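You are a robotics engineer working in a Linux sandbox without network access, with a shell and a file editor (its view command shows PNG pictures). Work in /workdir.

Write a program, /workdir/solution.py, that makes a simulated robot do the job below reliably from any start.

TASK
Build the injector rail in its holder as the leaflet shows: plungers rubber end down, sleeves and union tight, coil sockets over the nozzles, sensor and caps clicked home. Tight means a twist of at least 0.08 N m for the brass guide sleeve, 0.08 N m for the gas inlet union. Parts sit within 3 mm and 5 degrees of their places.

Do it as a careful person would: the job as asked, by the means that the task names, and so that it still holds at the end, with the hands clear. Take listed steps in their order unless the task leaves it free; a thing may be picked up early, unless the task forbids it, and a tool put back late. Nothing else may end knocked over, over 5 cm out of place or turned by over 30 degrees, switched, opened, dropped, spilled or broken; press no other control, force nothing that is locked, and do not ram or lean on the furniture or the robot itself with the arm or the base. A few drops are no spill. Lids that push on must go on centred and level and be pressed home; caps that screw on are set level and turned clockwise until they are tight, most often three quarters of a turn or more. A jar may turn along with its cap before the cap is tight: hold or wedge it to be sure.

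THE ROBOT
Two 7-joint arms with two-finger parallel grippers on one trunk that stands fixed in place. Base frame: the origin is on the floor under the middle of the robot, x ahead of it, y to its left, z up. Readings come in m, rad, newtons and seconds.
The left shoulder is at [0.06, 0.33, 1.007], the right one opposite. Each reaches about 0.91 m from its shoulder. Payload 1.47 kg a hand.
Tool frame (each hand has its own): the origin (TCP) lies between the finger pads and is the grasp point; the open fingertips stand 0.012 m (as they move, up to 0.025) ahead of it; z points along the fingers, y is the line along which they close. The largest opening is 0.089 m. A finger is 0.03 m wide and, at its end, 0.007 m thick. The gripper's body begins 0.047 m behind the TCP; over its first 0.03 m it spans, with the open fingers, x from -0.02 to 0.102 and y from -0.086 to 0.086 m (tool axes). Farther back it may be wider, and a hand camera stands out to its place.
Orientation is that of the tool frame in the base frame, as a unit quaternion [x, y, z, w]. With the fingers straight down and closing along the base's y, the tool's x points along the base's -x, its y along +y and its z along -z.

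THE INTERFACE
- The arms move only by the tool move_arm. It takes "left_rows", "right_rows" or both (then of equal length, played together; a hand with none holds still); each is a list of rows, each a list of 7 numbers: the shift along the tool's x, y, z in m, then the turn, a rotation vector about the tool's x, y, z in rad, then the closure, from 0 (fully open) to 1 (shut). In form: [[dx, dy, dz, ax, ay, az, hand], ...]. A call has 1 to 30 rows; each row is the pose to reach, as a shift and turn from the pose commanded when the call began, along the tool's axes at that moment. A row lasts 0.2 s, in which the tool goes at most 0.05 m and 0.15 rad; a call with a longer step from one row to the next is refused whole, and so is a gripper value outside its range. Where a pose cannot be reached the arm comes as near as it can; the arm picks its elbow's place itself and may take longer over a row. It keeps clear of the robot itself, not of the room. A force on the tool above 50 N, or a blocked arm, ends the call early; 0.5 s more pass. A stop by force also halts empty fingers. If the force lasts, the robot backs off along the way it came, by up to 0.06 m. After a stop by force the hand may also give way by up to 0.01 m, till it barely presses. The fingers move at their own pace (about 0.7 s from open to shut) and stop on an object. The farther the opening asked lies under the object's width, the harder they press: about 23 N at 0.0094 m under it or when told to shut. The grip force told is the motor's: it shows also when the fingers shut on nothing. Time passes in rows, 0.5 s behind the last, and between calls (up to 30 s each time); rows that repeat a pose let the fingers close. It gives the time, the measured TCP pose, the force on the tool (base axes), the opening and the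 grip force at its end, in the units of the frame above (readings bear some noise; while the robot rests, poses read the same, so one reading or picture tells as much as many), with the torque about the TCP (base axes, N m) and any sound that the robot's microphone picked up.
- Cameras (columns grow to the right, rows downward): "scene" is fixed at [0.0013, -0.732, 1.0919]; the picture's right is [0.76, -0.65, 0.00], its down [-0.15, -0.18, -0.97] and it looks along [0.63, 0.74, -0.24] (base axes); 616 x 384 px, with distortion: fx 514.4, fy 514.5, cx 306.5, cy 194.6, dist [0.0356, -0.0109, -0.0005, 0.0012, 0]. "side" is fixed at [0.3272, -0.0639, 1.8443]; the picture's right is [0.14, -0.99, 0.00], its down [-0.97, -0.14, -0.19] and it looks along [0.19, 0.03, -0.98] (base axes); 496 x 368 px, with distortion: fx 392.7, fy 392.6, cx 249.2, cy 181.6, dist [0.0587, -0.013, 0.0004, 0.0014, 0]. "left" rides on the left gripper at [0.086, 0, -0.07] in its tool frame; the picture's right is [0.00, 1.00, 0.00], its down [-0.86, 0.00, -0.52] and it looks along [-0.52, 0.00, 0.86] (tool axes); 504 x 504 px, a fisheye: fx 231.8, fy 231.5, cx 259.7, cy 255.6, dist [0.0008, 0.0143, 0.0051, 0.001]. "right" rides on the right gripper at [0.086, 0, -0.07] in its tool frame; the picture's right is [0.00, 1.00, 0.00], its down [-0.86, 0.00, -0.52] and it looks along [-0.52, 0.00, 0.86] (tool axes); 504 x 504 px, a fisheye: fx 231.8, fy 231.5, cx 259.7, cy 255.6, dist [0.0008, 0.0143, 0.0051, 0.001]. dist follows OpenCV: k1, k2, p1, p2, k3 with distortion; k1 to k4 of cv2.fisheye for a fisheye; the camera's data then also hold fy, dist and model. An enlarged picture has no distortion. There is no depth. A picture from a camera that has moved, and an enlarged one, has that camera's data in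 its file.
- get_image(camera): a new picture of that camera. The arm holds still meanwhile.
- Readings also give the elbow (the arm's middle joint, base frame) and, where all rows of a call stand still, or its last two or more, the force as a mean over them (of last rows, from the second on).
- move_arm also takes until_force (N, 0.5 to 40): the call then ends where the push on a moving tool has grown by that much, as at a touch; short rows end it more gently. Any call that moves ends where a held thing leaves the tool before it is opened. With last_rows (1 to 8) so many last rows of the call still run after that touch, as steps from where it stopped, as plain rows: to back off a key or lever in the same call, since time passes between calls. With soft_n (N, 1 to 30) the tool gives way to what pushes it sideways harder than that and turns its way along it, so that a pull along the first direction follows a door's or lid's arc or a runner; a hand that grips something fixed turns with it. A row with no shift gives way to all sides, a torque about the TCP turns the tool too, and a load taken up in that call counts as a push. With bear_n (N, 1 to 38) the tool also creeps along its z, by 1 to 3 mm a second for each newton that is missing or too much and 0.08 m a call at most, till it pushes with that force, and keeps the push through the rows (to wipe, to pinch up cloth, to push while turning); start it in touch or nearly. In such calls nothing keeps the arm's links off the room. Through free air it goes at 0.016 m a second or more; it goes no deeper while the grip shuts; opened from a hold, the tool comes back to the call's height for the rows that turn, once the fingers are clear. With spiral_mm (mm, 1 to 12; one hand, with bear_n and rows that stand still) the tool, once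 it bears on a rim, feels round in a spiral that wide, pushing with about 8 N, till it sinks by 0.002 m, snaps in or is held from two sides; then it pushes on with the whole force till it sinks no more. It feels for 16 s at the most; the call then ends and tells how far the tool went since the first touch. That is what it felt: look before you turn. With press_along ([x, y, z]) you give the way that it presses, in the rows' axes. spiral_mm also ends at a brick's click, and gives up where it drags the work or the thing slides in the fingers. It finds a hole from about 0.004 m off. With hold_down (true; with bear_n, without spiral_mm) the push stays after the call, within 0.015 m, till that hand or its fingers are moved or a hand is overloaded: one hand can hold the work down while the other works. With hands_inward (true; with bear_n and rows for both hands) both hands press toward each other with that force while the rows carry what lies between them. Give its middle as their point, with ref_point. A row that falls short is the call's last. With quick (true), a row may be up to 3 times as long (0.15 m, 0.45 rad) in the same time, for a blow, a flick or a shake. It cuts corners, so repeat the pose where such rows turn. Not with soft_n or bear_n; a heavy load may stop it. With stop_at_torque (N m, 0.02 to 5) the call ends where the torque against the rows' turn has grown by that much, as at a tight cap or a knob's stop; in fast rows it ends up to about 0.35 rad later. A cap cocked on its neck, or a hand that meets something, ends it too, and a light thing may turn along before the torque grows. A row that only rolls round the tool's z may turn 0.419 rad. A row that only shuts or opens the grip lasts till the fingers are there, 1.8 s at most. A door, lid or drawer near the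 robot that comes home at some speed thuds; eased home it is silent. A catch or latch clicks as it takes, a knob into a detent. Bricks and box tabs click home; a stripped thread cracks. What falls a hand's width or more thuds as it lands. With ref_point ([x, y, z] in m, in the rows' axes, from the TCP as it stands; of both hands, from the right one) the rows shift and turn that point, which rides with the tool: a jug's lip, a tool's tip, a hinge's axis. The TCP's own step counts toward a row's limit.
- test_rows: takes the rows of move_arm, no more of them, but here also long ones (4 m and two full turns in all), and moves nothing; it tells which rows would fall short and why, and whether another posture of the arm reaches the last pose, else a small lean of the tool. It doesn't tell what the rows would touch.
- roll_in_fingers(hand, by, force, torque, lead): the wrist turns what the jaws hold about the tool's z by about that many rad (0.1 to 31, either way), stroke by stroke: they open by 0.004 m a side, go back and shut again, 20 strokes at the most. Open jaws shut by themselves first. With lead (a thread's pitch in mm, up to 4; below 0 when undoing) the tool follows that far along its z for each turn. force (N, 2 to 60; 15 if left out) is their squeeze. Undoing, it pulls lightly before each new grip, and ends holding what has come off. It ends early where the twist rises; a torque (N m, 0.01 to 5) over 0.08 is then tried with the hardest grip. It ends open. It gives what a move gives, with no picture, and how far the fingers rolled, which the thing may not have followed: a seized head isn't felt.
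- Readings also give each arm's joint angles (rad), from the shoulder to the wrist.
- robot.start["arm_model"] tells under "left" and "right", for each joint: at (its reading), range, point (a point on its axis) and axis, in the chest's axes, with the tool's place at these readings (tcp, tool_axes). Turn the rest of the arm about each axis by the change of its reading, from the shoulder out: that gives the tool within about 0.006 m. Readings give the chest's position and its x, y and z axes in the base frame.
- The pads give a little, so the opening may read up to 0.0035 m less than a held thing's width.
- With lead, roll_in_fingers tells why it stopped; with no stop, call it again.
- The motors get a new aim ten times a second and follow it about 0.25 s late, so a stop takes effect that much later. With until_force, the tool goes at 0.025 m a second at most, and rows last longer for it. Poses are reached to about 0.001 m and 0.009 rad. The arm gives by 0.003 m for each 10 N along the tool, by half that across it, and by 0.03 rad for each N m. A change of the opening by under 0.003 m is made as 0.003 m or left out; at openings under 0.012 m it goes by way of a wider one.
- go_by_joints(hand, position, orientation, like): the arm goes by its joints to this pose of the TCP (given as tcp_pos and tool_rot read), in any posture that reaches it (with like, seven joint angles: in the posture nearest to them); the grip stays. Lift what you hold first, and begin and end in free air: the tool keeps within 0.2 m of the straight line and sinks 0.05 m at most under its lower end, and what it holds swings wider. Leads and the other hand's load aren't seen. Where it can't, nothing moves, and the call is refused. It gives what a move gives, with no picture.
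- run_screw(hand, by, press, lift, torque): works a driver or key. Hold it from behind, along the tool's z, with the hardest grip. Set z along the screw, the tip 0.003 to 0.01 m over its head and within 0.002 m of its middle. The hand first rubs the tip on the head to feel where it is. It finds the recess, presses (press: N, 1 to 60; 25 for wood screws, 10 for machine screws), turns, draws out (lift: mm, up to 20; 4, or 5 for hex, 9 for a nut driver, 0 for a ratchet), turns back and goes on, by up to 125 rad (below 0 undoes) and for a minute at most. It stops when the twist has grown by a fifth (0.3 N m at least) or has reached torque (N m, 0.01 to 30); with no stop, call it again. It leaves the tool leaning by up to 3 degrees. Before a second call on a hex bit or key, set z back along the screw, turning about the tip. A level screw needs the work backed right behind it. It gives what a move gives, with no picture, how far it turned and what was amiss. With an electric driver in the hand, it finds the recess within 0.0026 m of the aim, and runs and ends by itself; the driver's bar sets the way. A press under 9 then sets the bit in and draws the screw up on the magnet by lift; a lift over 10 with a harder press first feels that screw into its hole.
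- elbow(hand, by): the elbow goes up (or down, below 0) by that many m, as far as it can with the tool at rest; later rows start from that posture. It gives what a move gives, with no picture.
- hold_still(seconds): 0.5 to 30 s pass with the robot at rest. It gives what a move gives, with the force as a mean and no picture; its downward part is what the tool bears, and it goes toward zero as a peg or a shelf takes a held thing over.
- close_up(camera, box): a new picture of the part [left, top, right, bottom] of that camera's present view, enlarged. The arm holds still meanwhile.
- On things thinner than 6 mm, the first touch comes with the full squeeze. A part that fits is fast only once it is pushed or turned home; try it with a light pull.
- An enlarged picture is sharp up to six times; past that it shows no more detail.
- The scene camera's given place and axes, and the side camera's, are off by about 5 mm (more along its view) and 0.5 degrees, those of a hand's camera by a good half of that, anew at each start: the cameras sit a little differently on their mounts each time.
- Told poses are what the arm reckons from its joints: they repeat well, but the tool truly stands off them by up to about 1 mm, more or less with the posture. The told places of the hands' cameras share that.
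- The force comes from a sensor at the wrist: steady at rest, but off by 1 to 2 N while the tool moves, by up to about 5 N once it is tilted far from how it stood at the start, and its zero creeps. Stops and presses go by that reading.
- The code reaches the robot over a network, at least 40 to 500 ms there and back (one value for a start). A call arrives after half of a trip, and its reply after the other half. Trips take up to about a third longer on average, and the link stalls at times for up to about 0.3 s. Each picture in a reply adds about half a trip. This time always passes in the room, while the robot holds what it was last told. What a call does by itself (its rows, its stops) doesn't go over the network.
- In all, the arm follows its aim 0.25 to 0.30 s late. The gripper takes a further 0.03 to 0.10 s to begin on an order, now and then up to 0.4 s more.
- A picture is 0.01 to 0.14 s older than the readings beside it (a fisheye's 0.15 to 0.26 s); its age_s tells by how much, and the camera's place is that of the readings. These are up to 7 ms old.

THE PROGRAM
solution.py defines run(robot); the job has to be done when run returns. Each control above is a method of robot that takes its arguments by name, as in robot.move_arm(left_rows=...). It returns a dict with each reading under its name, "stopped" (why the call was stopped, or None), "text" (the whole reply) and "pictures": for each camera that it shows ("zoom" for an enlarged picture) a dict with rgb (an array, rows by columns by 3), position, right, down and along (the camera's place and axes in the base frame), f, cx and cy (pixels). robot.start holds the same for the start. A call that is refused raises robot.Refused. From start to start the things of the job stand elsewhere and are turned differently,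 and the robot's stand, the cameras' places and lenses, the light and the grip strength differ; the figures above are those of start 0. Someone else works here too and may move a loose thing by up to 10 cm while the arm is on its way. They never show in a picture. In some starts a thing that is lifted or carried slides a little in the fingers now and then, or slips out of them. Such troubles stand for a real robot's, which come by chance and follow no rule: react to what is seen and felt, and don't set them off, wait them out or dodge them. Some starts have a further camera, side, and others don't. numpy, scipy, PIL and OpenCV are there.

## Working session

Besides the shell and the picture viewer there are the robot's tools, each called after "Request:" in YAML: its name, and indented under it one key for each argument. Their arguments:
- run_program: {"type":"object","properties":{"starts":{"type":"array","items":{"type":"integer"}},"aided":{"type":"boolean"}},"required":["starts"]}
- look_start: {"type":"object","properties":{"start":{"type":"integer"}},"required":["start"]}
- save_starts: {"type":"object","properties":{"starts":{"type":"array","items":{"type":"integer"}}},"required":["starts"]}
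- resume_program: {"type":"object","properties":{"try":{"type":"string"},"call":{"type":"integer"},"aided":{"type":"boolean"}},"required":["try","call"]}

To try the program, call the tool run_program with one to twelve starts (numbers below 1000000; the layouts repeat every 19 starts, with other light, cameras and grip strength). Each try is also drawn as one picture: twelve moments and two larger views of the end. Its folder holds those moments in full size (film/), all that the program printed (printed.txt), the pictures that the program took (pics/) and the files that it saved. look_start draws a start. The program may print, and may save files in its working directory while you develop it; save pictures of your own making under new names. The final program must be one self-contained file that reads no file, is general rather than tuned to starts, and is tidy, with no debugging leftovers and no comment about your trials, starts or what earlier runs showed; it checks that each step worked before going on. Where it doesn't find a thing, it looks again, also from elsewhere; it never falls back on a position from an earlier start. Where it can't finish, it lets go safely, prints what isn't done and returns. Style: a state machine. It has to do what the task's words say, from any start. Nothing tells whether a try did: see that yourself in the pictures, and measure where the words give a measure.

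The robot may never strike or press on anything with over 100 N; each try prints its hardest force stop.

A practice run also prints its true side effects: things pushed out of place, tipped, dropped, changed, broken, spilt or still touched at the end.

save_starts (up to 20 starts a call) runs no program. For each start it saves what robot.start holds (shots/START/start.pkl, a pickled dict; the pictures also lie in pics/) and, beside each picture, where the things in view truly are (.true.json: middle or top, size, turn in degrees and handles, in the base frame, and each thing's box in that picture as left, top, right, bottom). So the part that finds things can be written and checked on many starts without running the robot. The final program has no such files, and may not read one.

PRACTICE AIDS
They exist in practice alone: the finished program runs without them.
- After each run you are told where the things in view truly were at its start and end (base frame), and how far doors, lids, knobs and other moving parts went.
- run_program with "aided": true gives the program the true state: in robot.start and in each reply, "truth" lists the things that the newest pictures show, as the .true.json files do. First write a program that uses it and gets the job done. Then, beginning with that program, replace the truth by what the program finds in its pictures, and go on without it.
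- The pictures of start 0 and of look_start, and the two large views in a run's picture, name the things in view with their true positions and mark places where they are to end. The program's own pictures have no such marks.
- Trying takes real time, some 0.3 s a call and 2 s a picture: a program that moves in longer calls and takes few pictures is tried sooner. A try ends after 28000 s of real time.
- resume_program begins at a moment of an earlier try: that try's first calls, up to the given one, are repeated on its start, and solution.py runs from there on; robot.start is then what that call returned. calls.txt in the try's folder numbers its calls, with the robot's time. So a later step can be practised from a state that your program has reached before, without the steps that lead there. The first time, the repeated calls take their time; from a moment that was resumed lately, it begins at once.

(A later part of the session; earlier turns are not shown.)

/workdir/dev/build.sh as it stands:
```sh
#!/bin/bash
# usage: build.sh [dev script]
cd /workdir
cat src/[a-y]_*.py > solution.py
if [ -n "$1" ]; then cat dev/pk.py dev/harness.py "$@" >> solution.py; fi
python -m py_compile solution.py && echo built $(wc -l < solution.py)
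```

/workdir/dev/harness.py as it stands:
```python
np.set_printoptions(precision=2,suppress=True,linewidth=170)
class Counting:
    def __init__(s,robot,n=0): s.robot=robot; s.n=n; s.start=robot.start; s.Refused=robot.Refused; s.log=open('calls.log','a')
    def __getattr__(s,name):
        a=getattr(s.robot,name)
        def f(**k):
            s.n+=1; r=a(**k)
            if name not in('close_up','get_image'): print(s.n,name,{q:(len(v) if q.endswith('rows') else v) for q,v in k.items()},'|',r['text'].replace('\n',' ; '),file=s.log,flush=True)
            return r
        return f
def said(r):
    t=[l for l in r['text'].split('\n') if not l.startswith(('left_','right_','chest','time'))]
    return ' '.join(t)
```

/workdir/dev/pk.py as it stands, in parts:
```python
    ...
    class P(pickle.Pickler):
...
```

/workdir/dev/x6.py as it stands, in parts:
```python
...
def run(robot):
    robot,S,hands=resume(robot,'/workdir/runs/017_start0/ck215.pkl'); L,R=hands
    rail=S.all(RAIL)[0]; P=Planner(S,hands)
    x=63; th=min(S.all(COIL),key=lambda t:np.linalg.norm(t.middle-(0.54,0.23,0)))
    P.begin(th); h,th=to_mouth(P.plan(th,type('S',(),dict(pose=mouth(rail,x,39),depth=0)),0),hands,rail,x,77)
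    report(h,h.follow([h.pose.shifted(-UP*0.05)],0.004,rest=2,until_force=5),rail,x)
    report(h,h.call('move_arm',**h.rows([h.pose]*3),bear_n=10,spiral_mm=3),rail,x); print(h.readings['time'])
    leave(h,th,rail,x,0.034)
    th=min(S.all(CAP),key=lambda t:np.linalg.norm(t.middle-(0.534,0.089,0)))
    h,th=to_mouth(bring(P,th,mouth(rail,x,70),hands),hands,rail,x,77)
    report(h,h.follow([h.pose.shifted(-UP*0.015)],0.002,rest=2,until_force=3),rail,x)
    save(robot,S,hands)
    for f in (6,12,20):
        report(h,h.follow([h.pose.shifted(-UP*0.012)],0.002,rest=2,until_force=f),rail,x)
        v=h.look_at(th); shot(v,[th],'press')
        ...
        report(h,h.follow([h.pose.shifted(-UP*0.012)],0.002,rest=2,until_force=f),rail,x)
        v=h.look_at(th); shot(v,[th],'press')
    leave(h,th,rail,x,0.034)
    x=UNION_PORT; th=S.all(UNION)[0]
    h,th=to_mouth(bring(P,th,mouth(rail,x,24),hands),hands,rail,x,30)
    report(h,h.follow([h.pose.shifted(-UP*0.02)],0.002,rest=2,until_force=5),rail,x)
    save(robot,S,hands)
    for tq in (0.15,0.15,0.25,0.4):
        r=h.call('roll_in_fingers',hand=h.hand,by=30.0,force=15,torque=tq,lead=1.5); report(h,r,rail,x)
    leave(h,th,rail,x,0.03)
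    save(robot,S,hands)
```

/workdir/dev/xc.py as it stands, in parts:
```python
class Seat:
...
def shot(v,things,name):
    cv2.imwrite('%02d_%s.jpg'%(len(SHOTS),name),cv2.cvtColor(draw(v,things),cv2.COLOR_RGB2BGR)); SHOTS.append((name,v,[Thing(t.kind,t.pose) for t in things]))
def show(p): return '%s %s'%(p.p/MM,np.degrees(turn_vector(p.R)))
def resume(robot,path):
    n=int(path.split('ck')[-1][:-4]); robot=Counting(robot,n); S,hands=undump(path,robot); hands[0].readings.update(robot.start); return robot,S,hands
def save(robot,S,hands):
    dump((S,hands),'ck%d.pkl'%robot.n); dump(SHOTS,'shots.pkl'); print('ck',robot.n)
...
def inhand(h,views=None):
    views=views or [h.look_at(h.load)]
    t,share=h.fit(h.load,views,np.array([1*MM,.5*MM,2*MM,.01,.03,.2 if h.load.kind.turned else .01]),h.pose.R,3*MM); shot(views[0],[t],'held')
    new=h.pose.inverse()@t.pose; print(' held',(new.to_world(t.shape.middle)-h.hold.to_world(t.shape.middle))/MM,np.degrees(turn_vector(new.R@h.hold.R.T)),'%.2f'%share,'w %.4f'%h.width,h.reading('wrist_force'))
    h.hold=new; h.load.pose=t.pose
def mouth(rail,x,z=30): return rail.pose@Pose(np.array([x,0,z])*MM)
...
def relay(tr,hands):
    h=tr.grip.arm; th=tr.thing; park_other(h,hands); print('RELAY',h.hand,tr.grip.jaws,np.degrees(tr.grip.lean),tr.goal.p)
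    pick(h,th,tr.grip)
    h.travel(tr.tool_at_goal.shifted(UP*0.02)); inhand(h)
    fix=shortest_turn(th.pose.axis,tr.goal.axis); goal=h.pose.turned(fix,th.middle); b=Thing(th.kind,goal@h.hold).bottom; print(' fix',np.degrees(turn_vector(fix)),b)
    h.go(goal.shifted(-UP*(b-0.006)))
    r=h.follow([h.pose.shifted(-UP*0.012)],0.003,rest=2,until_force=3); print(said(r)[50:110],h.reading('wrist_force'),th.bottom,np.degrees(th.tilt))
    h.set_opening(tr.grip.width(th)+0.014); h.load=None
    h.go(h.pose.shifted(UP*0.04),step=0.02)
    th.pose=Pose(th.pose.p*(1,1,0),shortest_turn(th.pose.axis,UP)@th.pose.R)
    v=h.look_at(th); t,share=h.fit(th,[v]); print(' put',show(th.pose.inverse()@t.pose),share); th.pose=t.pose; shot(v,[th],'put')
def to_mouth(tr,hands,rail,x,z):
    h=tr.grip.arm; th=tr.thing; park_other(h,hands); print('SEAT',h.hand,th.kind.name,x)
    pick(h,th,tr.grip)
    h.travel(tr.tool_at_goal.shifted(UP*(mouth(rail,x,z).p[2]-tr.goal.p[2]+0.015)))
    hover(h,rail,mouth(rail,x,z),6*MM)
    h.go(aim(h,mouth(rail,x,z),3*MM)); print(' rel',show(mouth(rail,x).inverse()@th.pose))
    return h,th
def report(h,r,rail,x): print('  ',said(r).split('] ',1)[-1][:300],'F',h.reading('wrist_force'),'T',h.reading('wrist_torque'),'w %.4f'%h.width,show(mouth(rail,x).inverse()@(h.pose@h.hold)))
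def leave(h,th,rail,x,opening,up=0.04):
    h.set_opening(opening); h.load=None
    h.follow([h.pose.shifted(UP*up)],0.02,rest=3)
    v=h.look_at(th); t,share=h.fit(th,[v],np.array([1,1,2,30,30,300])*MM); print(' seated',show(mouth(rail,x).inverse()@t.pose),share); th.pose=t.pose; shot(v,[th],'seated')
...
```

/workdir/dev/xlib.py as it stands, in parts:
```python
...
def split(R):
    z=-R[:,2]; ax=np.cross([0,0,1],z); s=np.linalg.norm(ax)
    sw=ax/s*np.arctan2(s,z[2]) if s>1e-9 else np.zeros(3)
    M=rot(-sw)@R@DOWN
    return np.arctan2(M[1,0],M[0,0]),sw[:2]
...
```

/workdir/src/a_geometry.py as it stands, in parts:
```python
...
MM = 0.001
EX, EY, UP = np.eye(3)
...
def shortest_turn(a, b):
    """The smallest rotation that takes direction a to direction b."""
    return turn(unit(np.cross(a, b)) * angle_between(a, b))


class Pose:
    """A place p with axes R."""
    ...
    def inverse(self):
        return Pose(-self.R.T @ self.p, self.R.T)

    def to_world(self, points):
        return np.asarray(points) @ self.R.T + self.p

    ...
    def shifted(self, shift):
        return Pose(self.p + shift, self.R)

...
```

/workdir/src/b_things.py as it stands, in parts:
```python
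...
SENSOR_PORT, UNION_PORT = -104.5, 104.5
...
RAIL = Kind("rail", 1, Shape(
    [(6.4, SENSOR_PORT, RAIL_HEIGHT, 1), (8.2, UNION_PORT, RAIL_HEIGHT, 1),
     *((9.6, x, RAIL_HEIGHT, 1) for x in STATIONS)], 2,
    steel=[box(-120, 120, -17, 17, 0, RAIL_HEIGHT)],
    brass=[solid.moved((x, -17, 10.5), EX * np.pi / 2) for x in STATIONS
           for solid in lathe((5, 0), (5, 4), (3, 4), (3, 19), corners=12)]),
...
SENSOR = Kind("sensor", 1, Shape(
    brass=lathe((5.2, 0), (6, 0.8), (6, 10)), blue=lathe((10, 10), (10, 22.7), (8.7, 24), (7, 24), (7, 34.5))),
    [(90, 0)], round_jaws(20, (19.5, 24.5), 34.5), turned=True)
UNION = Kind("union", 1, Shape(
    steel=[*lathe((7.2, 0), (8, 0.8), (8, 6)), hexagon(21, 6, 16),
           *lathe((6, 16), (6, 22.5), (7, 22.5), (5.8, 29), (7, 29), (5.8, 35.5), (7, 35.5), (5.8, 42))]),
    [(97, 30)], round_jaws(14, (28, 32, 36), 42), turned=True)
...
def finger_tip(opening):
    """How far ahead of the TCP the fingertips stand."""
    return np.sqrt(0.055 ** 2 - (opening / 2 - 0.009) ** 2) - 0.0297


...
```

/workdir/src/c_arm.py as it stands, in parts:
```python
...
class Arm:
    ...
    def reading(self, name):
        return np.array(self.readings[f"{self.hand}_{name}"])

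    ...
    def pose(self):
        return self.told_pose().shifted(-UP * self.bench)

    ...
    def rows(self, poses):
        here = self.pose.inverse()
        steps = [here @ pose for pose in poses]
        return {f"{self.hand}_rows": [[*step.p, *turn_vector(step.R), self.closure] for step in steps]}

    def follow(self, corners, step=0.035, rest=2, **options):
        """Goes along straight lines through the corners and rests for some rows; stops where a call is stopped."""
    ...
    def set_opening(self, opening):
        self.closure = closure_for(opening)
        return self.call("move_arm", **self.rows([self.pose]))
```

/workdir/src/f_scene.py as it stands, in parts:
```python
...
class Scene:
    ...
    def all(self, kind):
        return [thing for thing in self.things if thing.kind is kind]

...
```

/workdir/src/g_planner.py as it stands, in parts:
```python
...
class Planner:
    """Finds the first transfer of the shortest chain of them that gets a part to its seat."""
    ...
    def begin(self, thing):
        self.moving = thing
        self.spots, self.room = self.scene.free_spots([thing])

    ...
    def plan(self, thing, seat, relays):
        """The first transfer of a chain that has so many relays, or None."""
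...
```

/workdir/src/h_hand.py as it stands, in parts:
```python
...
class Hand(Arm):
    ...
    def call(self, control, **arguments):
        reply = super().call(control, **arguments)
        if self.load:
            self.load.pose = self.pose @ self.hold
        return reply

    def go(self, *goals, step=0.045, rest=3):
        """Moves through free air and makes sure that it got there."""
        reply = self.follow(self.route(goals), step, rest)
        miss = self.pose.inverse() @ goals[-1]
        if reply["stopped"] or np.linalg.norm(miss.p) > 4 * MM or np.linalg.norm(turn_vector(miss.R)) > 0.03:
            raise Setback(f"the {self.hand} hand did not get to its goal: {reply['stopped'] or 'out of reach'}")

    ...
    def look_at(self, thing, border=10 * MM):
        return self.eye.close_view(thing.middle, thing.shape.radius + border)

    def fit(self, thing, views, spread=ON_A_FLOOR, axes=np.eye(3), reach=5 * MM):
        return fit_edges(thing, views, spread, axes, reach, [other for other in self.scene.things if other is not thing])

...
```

View /workdir/pics/t.png

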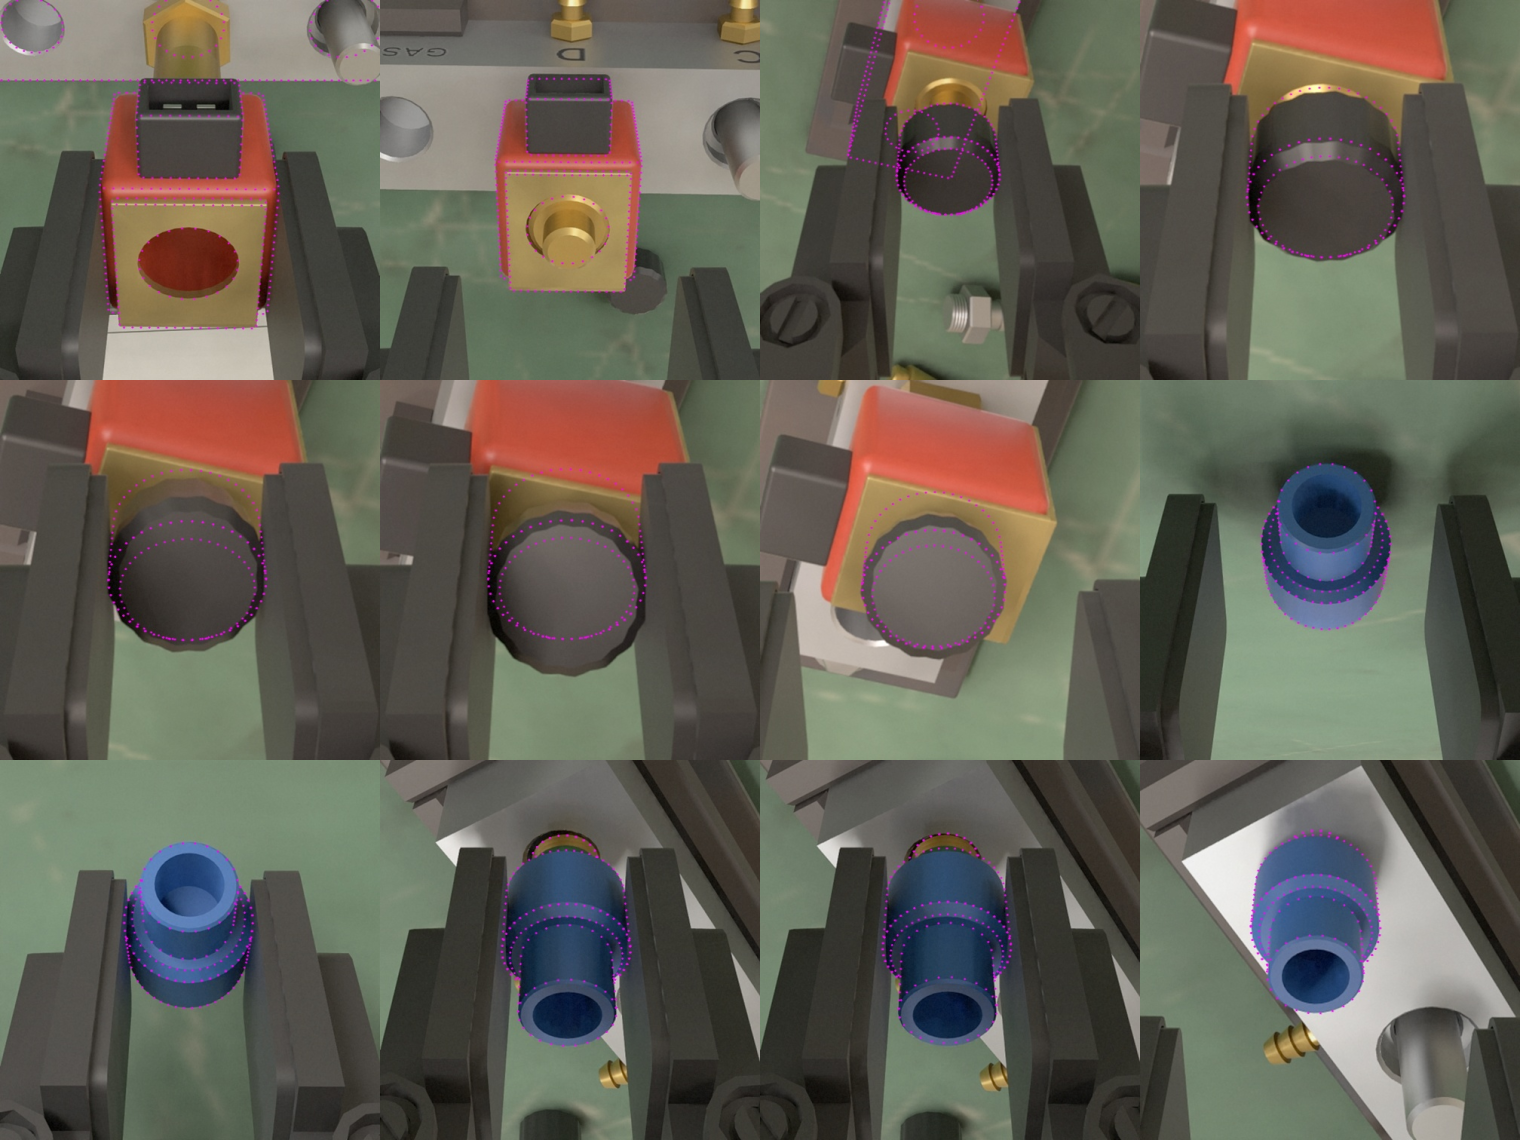

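```bash
cd /workdir; cat >> dev/xc.py <<'E'
def bring(P,th,seat,hands):
    while True:
        P.begin(th)
        for d in range(4):
            tr=P.plan(th,Seat(seat),d)
            if tr: break
        if tr.seat: return tr
        relay(tr,hands)
def tip_press(h,th,rail,x,top,forces):
    h.set_opening(0)
    tool=Pose(th.pose.to_world((0,0,top))+UP*finger_tip(0),h.pose.R); h.go(tool.shifted(UP*0.005))
    for f in forces:
        r=h.follow([h.pose.shifted(-UP*0.03)],0.003,rest=2,until_force=f); print('  tip',f,said(r).split('] ',1)[-1][:200],(h.pose.p-tool.p)/MM,h.reading('wrist_force'),{k:v for k,v in r.items() if 'sound' in k or 'heard' in k})
    h.follow([h.pose.shifted(UP*0.04)],0.02,rest=3); h.set_opening(0.03)
    v=h.look_at(th); t,share=h.fit(th,[v],np.array([1,1,2,30,30,300])*MM); print(' pressed',show(mouth(rail,x).inverse()@t.pose),share); th.pose=t.pose; shot(v,[th],'pressed')
E
python - <<'E'
s=open('/workdir/dev/xc.py').read()
s=s.replace("    th.pose=Pose(th.pose.p*(1,1,0),shortest_turn(th.pose.axis,UP)@th.pose.R)\n","    th.pose=th.pose.shifted(-UP*th.bottom)\n")
open('/workdir/dev/xc.py','w').write(s)
E
cat > dev/x7.py <<'E'
def run(robot):
    robot,S,hands=resume(robot,'/workdir/runs/019_start0/ck247.pkl'); L,R=hands
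    rail=S.all(RAIL)[0]; P=Planner(S,hands); x=63; h=R; th=h.load
    report(h,h.call('move_arm',**h.rows([h.pose]*3),bear_n=8,spiral_mm=4),rail,x); print(h.readings['time'])
    inhand(h)
    leave(h,th,rail,x,0.034,0.025); tip_press(h,th,rail,x,0.012,(3,8,14,22,32))
    x=SENSOR_PORT; th=S.all(SENSOR)[0]
    h,th=to_mouth(bring(P,th,mouth(rail,x,20),hands),hands,rail,x,30)
    report(h,h.follow([h.pose.shifted(-UP*0.02)],0.002,rest=2,until_force=5),rail,x)
    report(h,h.call('move_arm',**h.rows([h.pose]*3),bear_n=8,spiral_mm=3),rail,x); print(h.readings['time'])
    for f in (6,12,20,30):
        report(h,h.follow([h.pose.shifted(-UP*0.02)],0.002,rest=2,until_force=f),rail,x)
    inhand(h)
    leave(h,th,rail,x,0.034); tip_press(h,th,rail,x,0.0345,(3,30))
    x=UNION_PORT; th=S.all(UNION)[0]
    h,th=to_mouth(bring(P,th,mouth(rail,x,24),hands),hands,rail,x,30)
    report(h,h.follow([h.pose.shifted(-UP*0.02)],0.002,rest=2,until_force=5),rail,x)
    save(robot,S,hands)
    for tq in (0.15,0.15,0.25,0.4):
        r=h.call('roll_in_fingers',hand=h.hand,by=30.0,force=15,torque=tq,lead=1.5); report(h,r,rail,x)
    leave(h,th,rail,x,0.03)
    save(robot,S,hands)
E
dev/build.sh dev/xc.py dev/x7.py
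```

```text
built 1472
```

Request:
resume_program:
  try: "019_start0"
  call: 247

```text
start 0: the program ran to its end; ended at 963 s after 114 calls; force stops 0; side effects: none; picture: runs/020_start0/film.png
truly, at the start (base frame, m): injector rail middle [0.556, -0.151, 0.755], turned 10.0 degrees; injector plunger middle [0.583, 0.321, 0.758], turned 164.0 degrees; injector coil middle [0.654, 0.348, 0.755], turned 4.0 degrees; injector plunger middle [0.753, 0.324, 0.768], turned -93.0 degrees; injector coil middle [0.539, 0.23, 0.755], turned 92.0 degrees; injector plunger middle [0.751, 0.288, 0.768], turned -93.0 degrees; injector coil middle [0.744, -0.369, 0.755], turned -18.0 degrees; injector plunger middle [0.653, 0.231, 0.758], turned 112.0 degrees; injector coil middle [0.49, -0.288, 0.755], turned 179.0 degrees; brass guide sleeve middle [0.742, -0.242, 0.75], turned 157.0 degrees; coil retaining cap middle [0.456, 0.183, 0.746], turned -43.0 degrees; brass guide sleeve middle [0.532, -0.231, 0.75], turned -177.0 degrees; coil retaining cap middle [0.611, 0.035, 0.746], turned -103.0 degrees; brass guide sleeve middle [0.646, -0.354, 0.75], turned 20.0 degrees; coil retaining cap middle [0.534, 0.089, 0.746], turned 132.0 degrees; brass guide sleeve middle [0.815, -0.146, 0.75], turned 180.0 degrees
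truly, at the end (base frame, m): injector rail middle [0.676, 0.049, 0.763], turned -90.0 degrees; injector plunger middle [0.686, 0.113, 0.78], turned 165.0 degrees; injector coil middle [0.654, 0.348, 0.755], turned 4.0 degrees; injector plunger middle [0.686, 0.071, 0.78], turned -101.0 degrees; injector coil middle [0.679, -0.013, 0.802], turned -90.0 degrees; injector plunger middle [0.686, 0.029, 0.78], turned -94.0 degrees; injector coil middle [0.744, -0.369, 0.755], turned -18.0 degrees; injector coil middle [0.49, -0.288, 0.755], turned 179.0 degrees; brass guide sleeve middle [0.742, -0.242, 0.75], turned 157.0 degrees; coil retaining cap middle [0.456, 0.183, 0.746], turned -43.0 degrees; brass guide sleeve middle [0.685, -0.014, 0.799], turned 32.0 degrees; coil retaining cap middle [0.611, 0.035, 0.746], turned -103.0 degrees; brass guide sleeve middle [0.646, -0.354, 0.75], turned 20.0 degrees; coil retaining cap middle [0.685, -0.014, 0.824], turned 132.0 degrees; brass guide sleeve middle [0.815, -0.146, 0.75], turned 180.0 degrees; coil retaining cap middle [0.757, 0.009, 0.746], turned -127.0 degrees
0.05 -1.68 -1.29] 0.71 w 0.0129 [-0.9  0.1 -0.4]
 fix [-2.   -1.25  0.2 ] 0.018888884581298088
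2.094, -5.236] stopped in row 5 (right hand): the force on t [-0.7  0.1  0.4] -0.0020787063056228305 97.31172416982935
 put [ 0.2  -0.05  1.33] [ 0.56 -0.31  0.09] 0.6012914400584505
RELAY right 1 55.0 [ 0.48 -0.04  0.  ]
union over [0.29 0.41 1.46] [-0.03  0.04 -0.01] 0.72 w 0.0281 0.028
 at [ 0.14  0.16 -0.13] [ 0.17 -0.2  -0.12] [-0.6  0.5 -0.3]
 fit [ 0.22 -0.43 -0.02] [-0.07  0.05 -0.01] 0.72
 closed 0.0129 23.6 [-0.4  0.7 -0.2] [-0.01 -0.05  0.01]
 hold [ 9.47 -0.25 43.47] [ -35.85 -133.78   13.46] [-12.05  -0.09  19.79]
 held [-0.57 -0.39  0.97] [-0.01  0.23  0.65] 0.68 w 0.0129 [-0.9  0.2 -0.8]
 held [0.32 0.44 0.75] [ 0.08 -0.16  0.92] 0.75 w 0.0129 [-0.8  0.1  0. ]
 fix [-0.32  0.71 -0.  ] 0.018735190951371834
4.887, -2.443] stopped in row 4 (right hand): the force on t [-0.7 -0.1  0.6] 0.0010211740196674332 0.16322777682029102
 put [ 0.27 -0.69  0.23] [0.02 0.03 0.83] 0.6184554603135963
SEAT right union 104.5
union over [-0.33 -0.22 -0.45] [ 0.01 -0.01 -0.47] 0.62 w 0.0277 0.028
 at [-0.1   0.08 -0.05] [0.02 0.26 0.1 ] [-1.   0.1  0.2]
 fit [ 0.75 -0.07 -0.28] [0.01 0.   0.28] 0.68
 closed 0.0129 22.6 [-0.7  0.1  0. ] [ 0.   -0.12  0.01]
 hold [-0.37  0.28 46.6 ] [ -46.6  -173.19   -0.01] [-0.67  0.36 18.6 ]
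 held [-0.28 -0.29  0.5 ] [-0.16  1.45  0.85] 0.59 w 0.0129 [-1.   0.1 -0.5]
 held [-0.28  0.21 -0.34] [-0.02 -1.47 -0.47] 0.65 w 0.0129 [-0.9  0.  -0.5]
 rail [ 0.38  0.17 -0.15] [0.   0.   0.01] 0.80
 rel [-0.07 -0.1   2.58] [-0.42  0.03 59.46]
   stopped in row 6 (right hand): the force on the tool changed by as much as was asked; the commanded pose now lies on the row's line, as far along as the tool got F [-1.   0.   0.5] T [ 0.   -0.16  0.02] w 0.0129 [ 0.51  0.19 -1.72] [-0.42  0.03 59.46]
ck 354
   fingers rolled: 20.42 strokes: 7 F [-0.8  0.4  0. ] T [-0.05 -0.12  0.02] w 0.0195 [-0.03 -0.09 -6.35] [ -1.61   1.37 148.42]
   fingers rolled: 5.236 strokes: 5 stopped: the twist at the wrist rose to the torque asked for F [-1.1  0.4  0.2] T [-0.06 -0.16  0.02] w 0.0195 [-0.27 -0.07 -7.35] [   1.94   -0.83 -138.82]
   fingers rolled: 16.93 strokes: 6 F [-0.8  0.1  0.4] T [ 0.   -0.12  0.02] w 0.0195 [ 4.09  0.53 -8.66] [ -2.21   0.49 151.5 ]
   fingers rolled: 18.85 strokes: 7 F [-0.9  0.  -0.3] T [ 0.   -0.13  0.02] w 0.0195 [ 4.55 -0.49 -7.36] [ -2.72   0.73 151.75]
 seated [ 1.29 -0.14 -6.67] [ -0.95   1.1  133.09] 0.7135803522876106
ck 361
```

```bash
cd /workdir; sed 's/stopped in row[^:]*: the force on the tool ch.*tool got/STOP/' runs/020_start0/printed.txt | grep -v "^ at \|^ fit\|^ hold\|^ closed" | head -30 | cut -c1-330; ls runs/020_start0/*.jpg | xargs -n1 basename | tr '\n' ' '
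```

```text
   the right tool went since the first touch: [0.0001, -0.0037, -0.0056] stopped in row 3 (right hand): it sank and bears again, or is held from two sides; the commanded pose is now the measured one F [-1.   1.   1.8] T [-0.02 -0.07  0.  ] w 0.0201 [ 2.77  0.88 39.15] [ 0.87  0.88 91.01]
525.4
 held [ 0.66  0.26 -0.85] [ 0.02 -5.13  0.98] 0.82 w 0.0201 [-1.   1.   1.8]
 seated [ 2.99  1.1  39.21] [-0.84 -1.35 88.43] 0.8056704711039308
  tip 3 STOP [-0.01 -0.22  0.02] [-1.   0.1  0.7] {}
  tip 8 STOP [ 0.49 -0.32  0.02] [-1.4 -0.1  1.4] {}
  tip 14 heard: snap STOP [ 0.19 -0.02 -1.08] [-1.8  0.3  1.6] {'heard': 'snap'}
  tip 22 STOP [ 2.09 -0.02 -0.98] [-1.2  0.7  1.6] {}
  tip 32 STOP [ 6.99 -0.02 -1.08] [-2.1 -0.4  4.4] {}
 pressed [ 2.68  0.98 38.5 ] [-0.62 -0.79 86.55] 0.7461702203386571
RELAY left 1 -25.0 [0.54 0.1  0.  ]
sensor over [-0.63 -0.6  -0.41] [ 0.16  0.02 -0.  ] 0.87 w 0.0337 0.034
 held [-0.01  0.04 -0.03] [ 0.01 -0.15  0.21] 0.87 w 0.0201 [ 0.3 -0.6  0.3]
 held [ 0.86 -0.29  0.2 ] [ 0.   -0.16 -0.35] 0.88 w 0.0201 [ 0.8  0.1 -1.5]
 fix [ 0.27 -0.1  -0.  ] 0.02072821538567049
.585, -0.524] stopped in row 4 (left hand): the force on the [ 0.8 -0.1 -0.7] -0.0003586872437680212 0.26657540242760314
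 put [-0.48 -0.39  0.02] [ 0.01  0.01 -0.43] 0.7790043699677726
SEAT left sensor -104.5
sensor over [-0.04  0.35  0.06] [ 0.01  0.02 -1.06] 0.83 w 0.034 0.034
 held [-0.01  0.02 -0.07] [ 0.1  -0.4  -0.91] 0.83 w 0.0201 [-0.1  0.4  0.3]
 held [ 0.04  0.07 -0.42] [ 0.07  0.13 -0.87] 0.83 w 0.0201 [0.  0.3 0.2]
 rail [ 0.84 -0.05 -0.07] [0.   0.   0.08] 0.80
 rel [-0.52  0.33  2.78] [ -0.25   0.31 151.67]
   STOP F [-0.2  0.2  0.3] T [-0.04 -0.02  0.02] w 0.0201 [-0.24  0.22 -1.82] [ -0.25   0.31 151.67]
   the left tool went since the first touch: [-0.0021, 0.0003, 0.0003] stopped in row 3 (left hand): it sank and bears again, or is held from two sides; the commanded pose is now the measured one F [ 0.5 -0.2  1. ] T [ 0.   -0.06  0.01] w 0.0201 [-0.16 -0.53 -8.3 ] [ -0.4   -1.78 151.65]
609.3
   STOP F [-0.3  0.1  1.4] T [ 0.02 -0.01  0.02] w 0.0201 [-0.15 -0.33 -8.3 ] [ -0.4   -1.78 151.55]
   STOP F [-0.4  0.1  1.3] T [ 0.   -0.04  0.  ] w 0.0201 [-0.15 -0.13 -8.3 ] [ -0.4   -1.78 151.55]
   heard: snap STOP F [ 2.8 -1.7  0.5] T [ 0.06 -0.03  0.  ] w 0.0201 [-0.07 -0.46 -9.79] [ -0.29  -2.12 151.65]
   left joints allow a turn about the tool's z of: [4.887, -2.094] F [-9.1  3.1 24.4] T [0.11 0.26 0.02] w 0.0201 [ -0.25   0.43 -11.79] [ -0.3   -2.34 151.65]
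00_held.jpg 01_seated.jpg 02_pressed.jpg 03_over.jpg 04_at.jpg 05_held.jpg 06_held.jpg 07_put.jpg 08_over.jpg 09_at.jpg 10_held.jpg 11_held.jpg 12_hover.jpg 13_held.jpg 14_seated.jpg 15_pressed.jpg 16_over.jpg 17_at.jpg 18_held.jpg 19_held.jpg 20_put.jpg 21_over.jpg 22_at.jpg 23_held.jpg 24_held.jpg 25_put.jpg 26_over.jpg 27_at.jpg 28_held.jpg 29_held.jpg 30_hover.jpg 31_seated.jpg 
```

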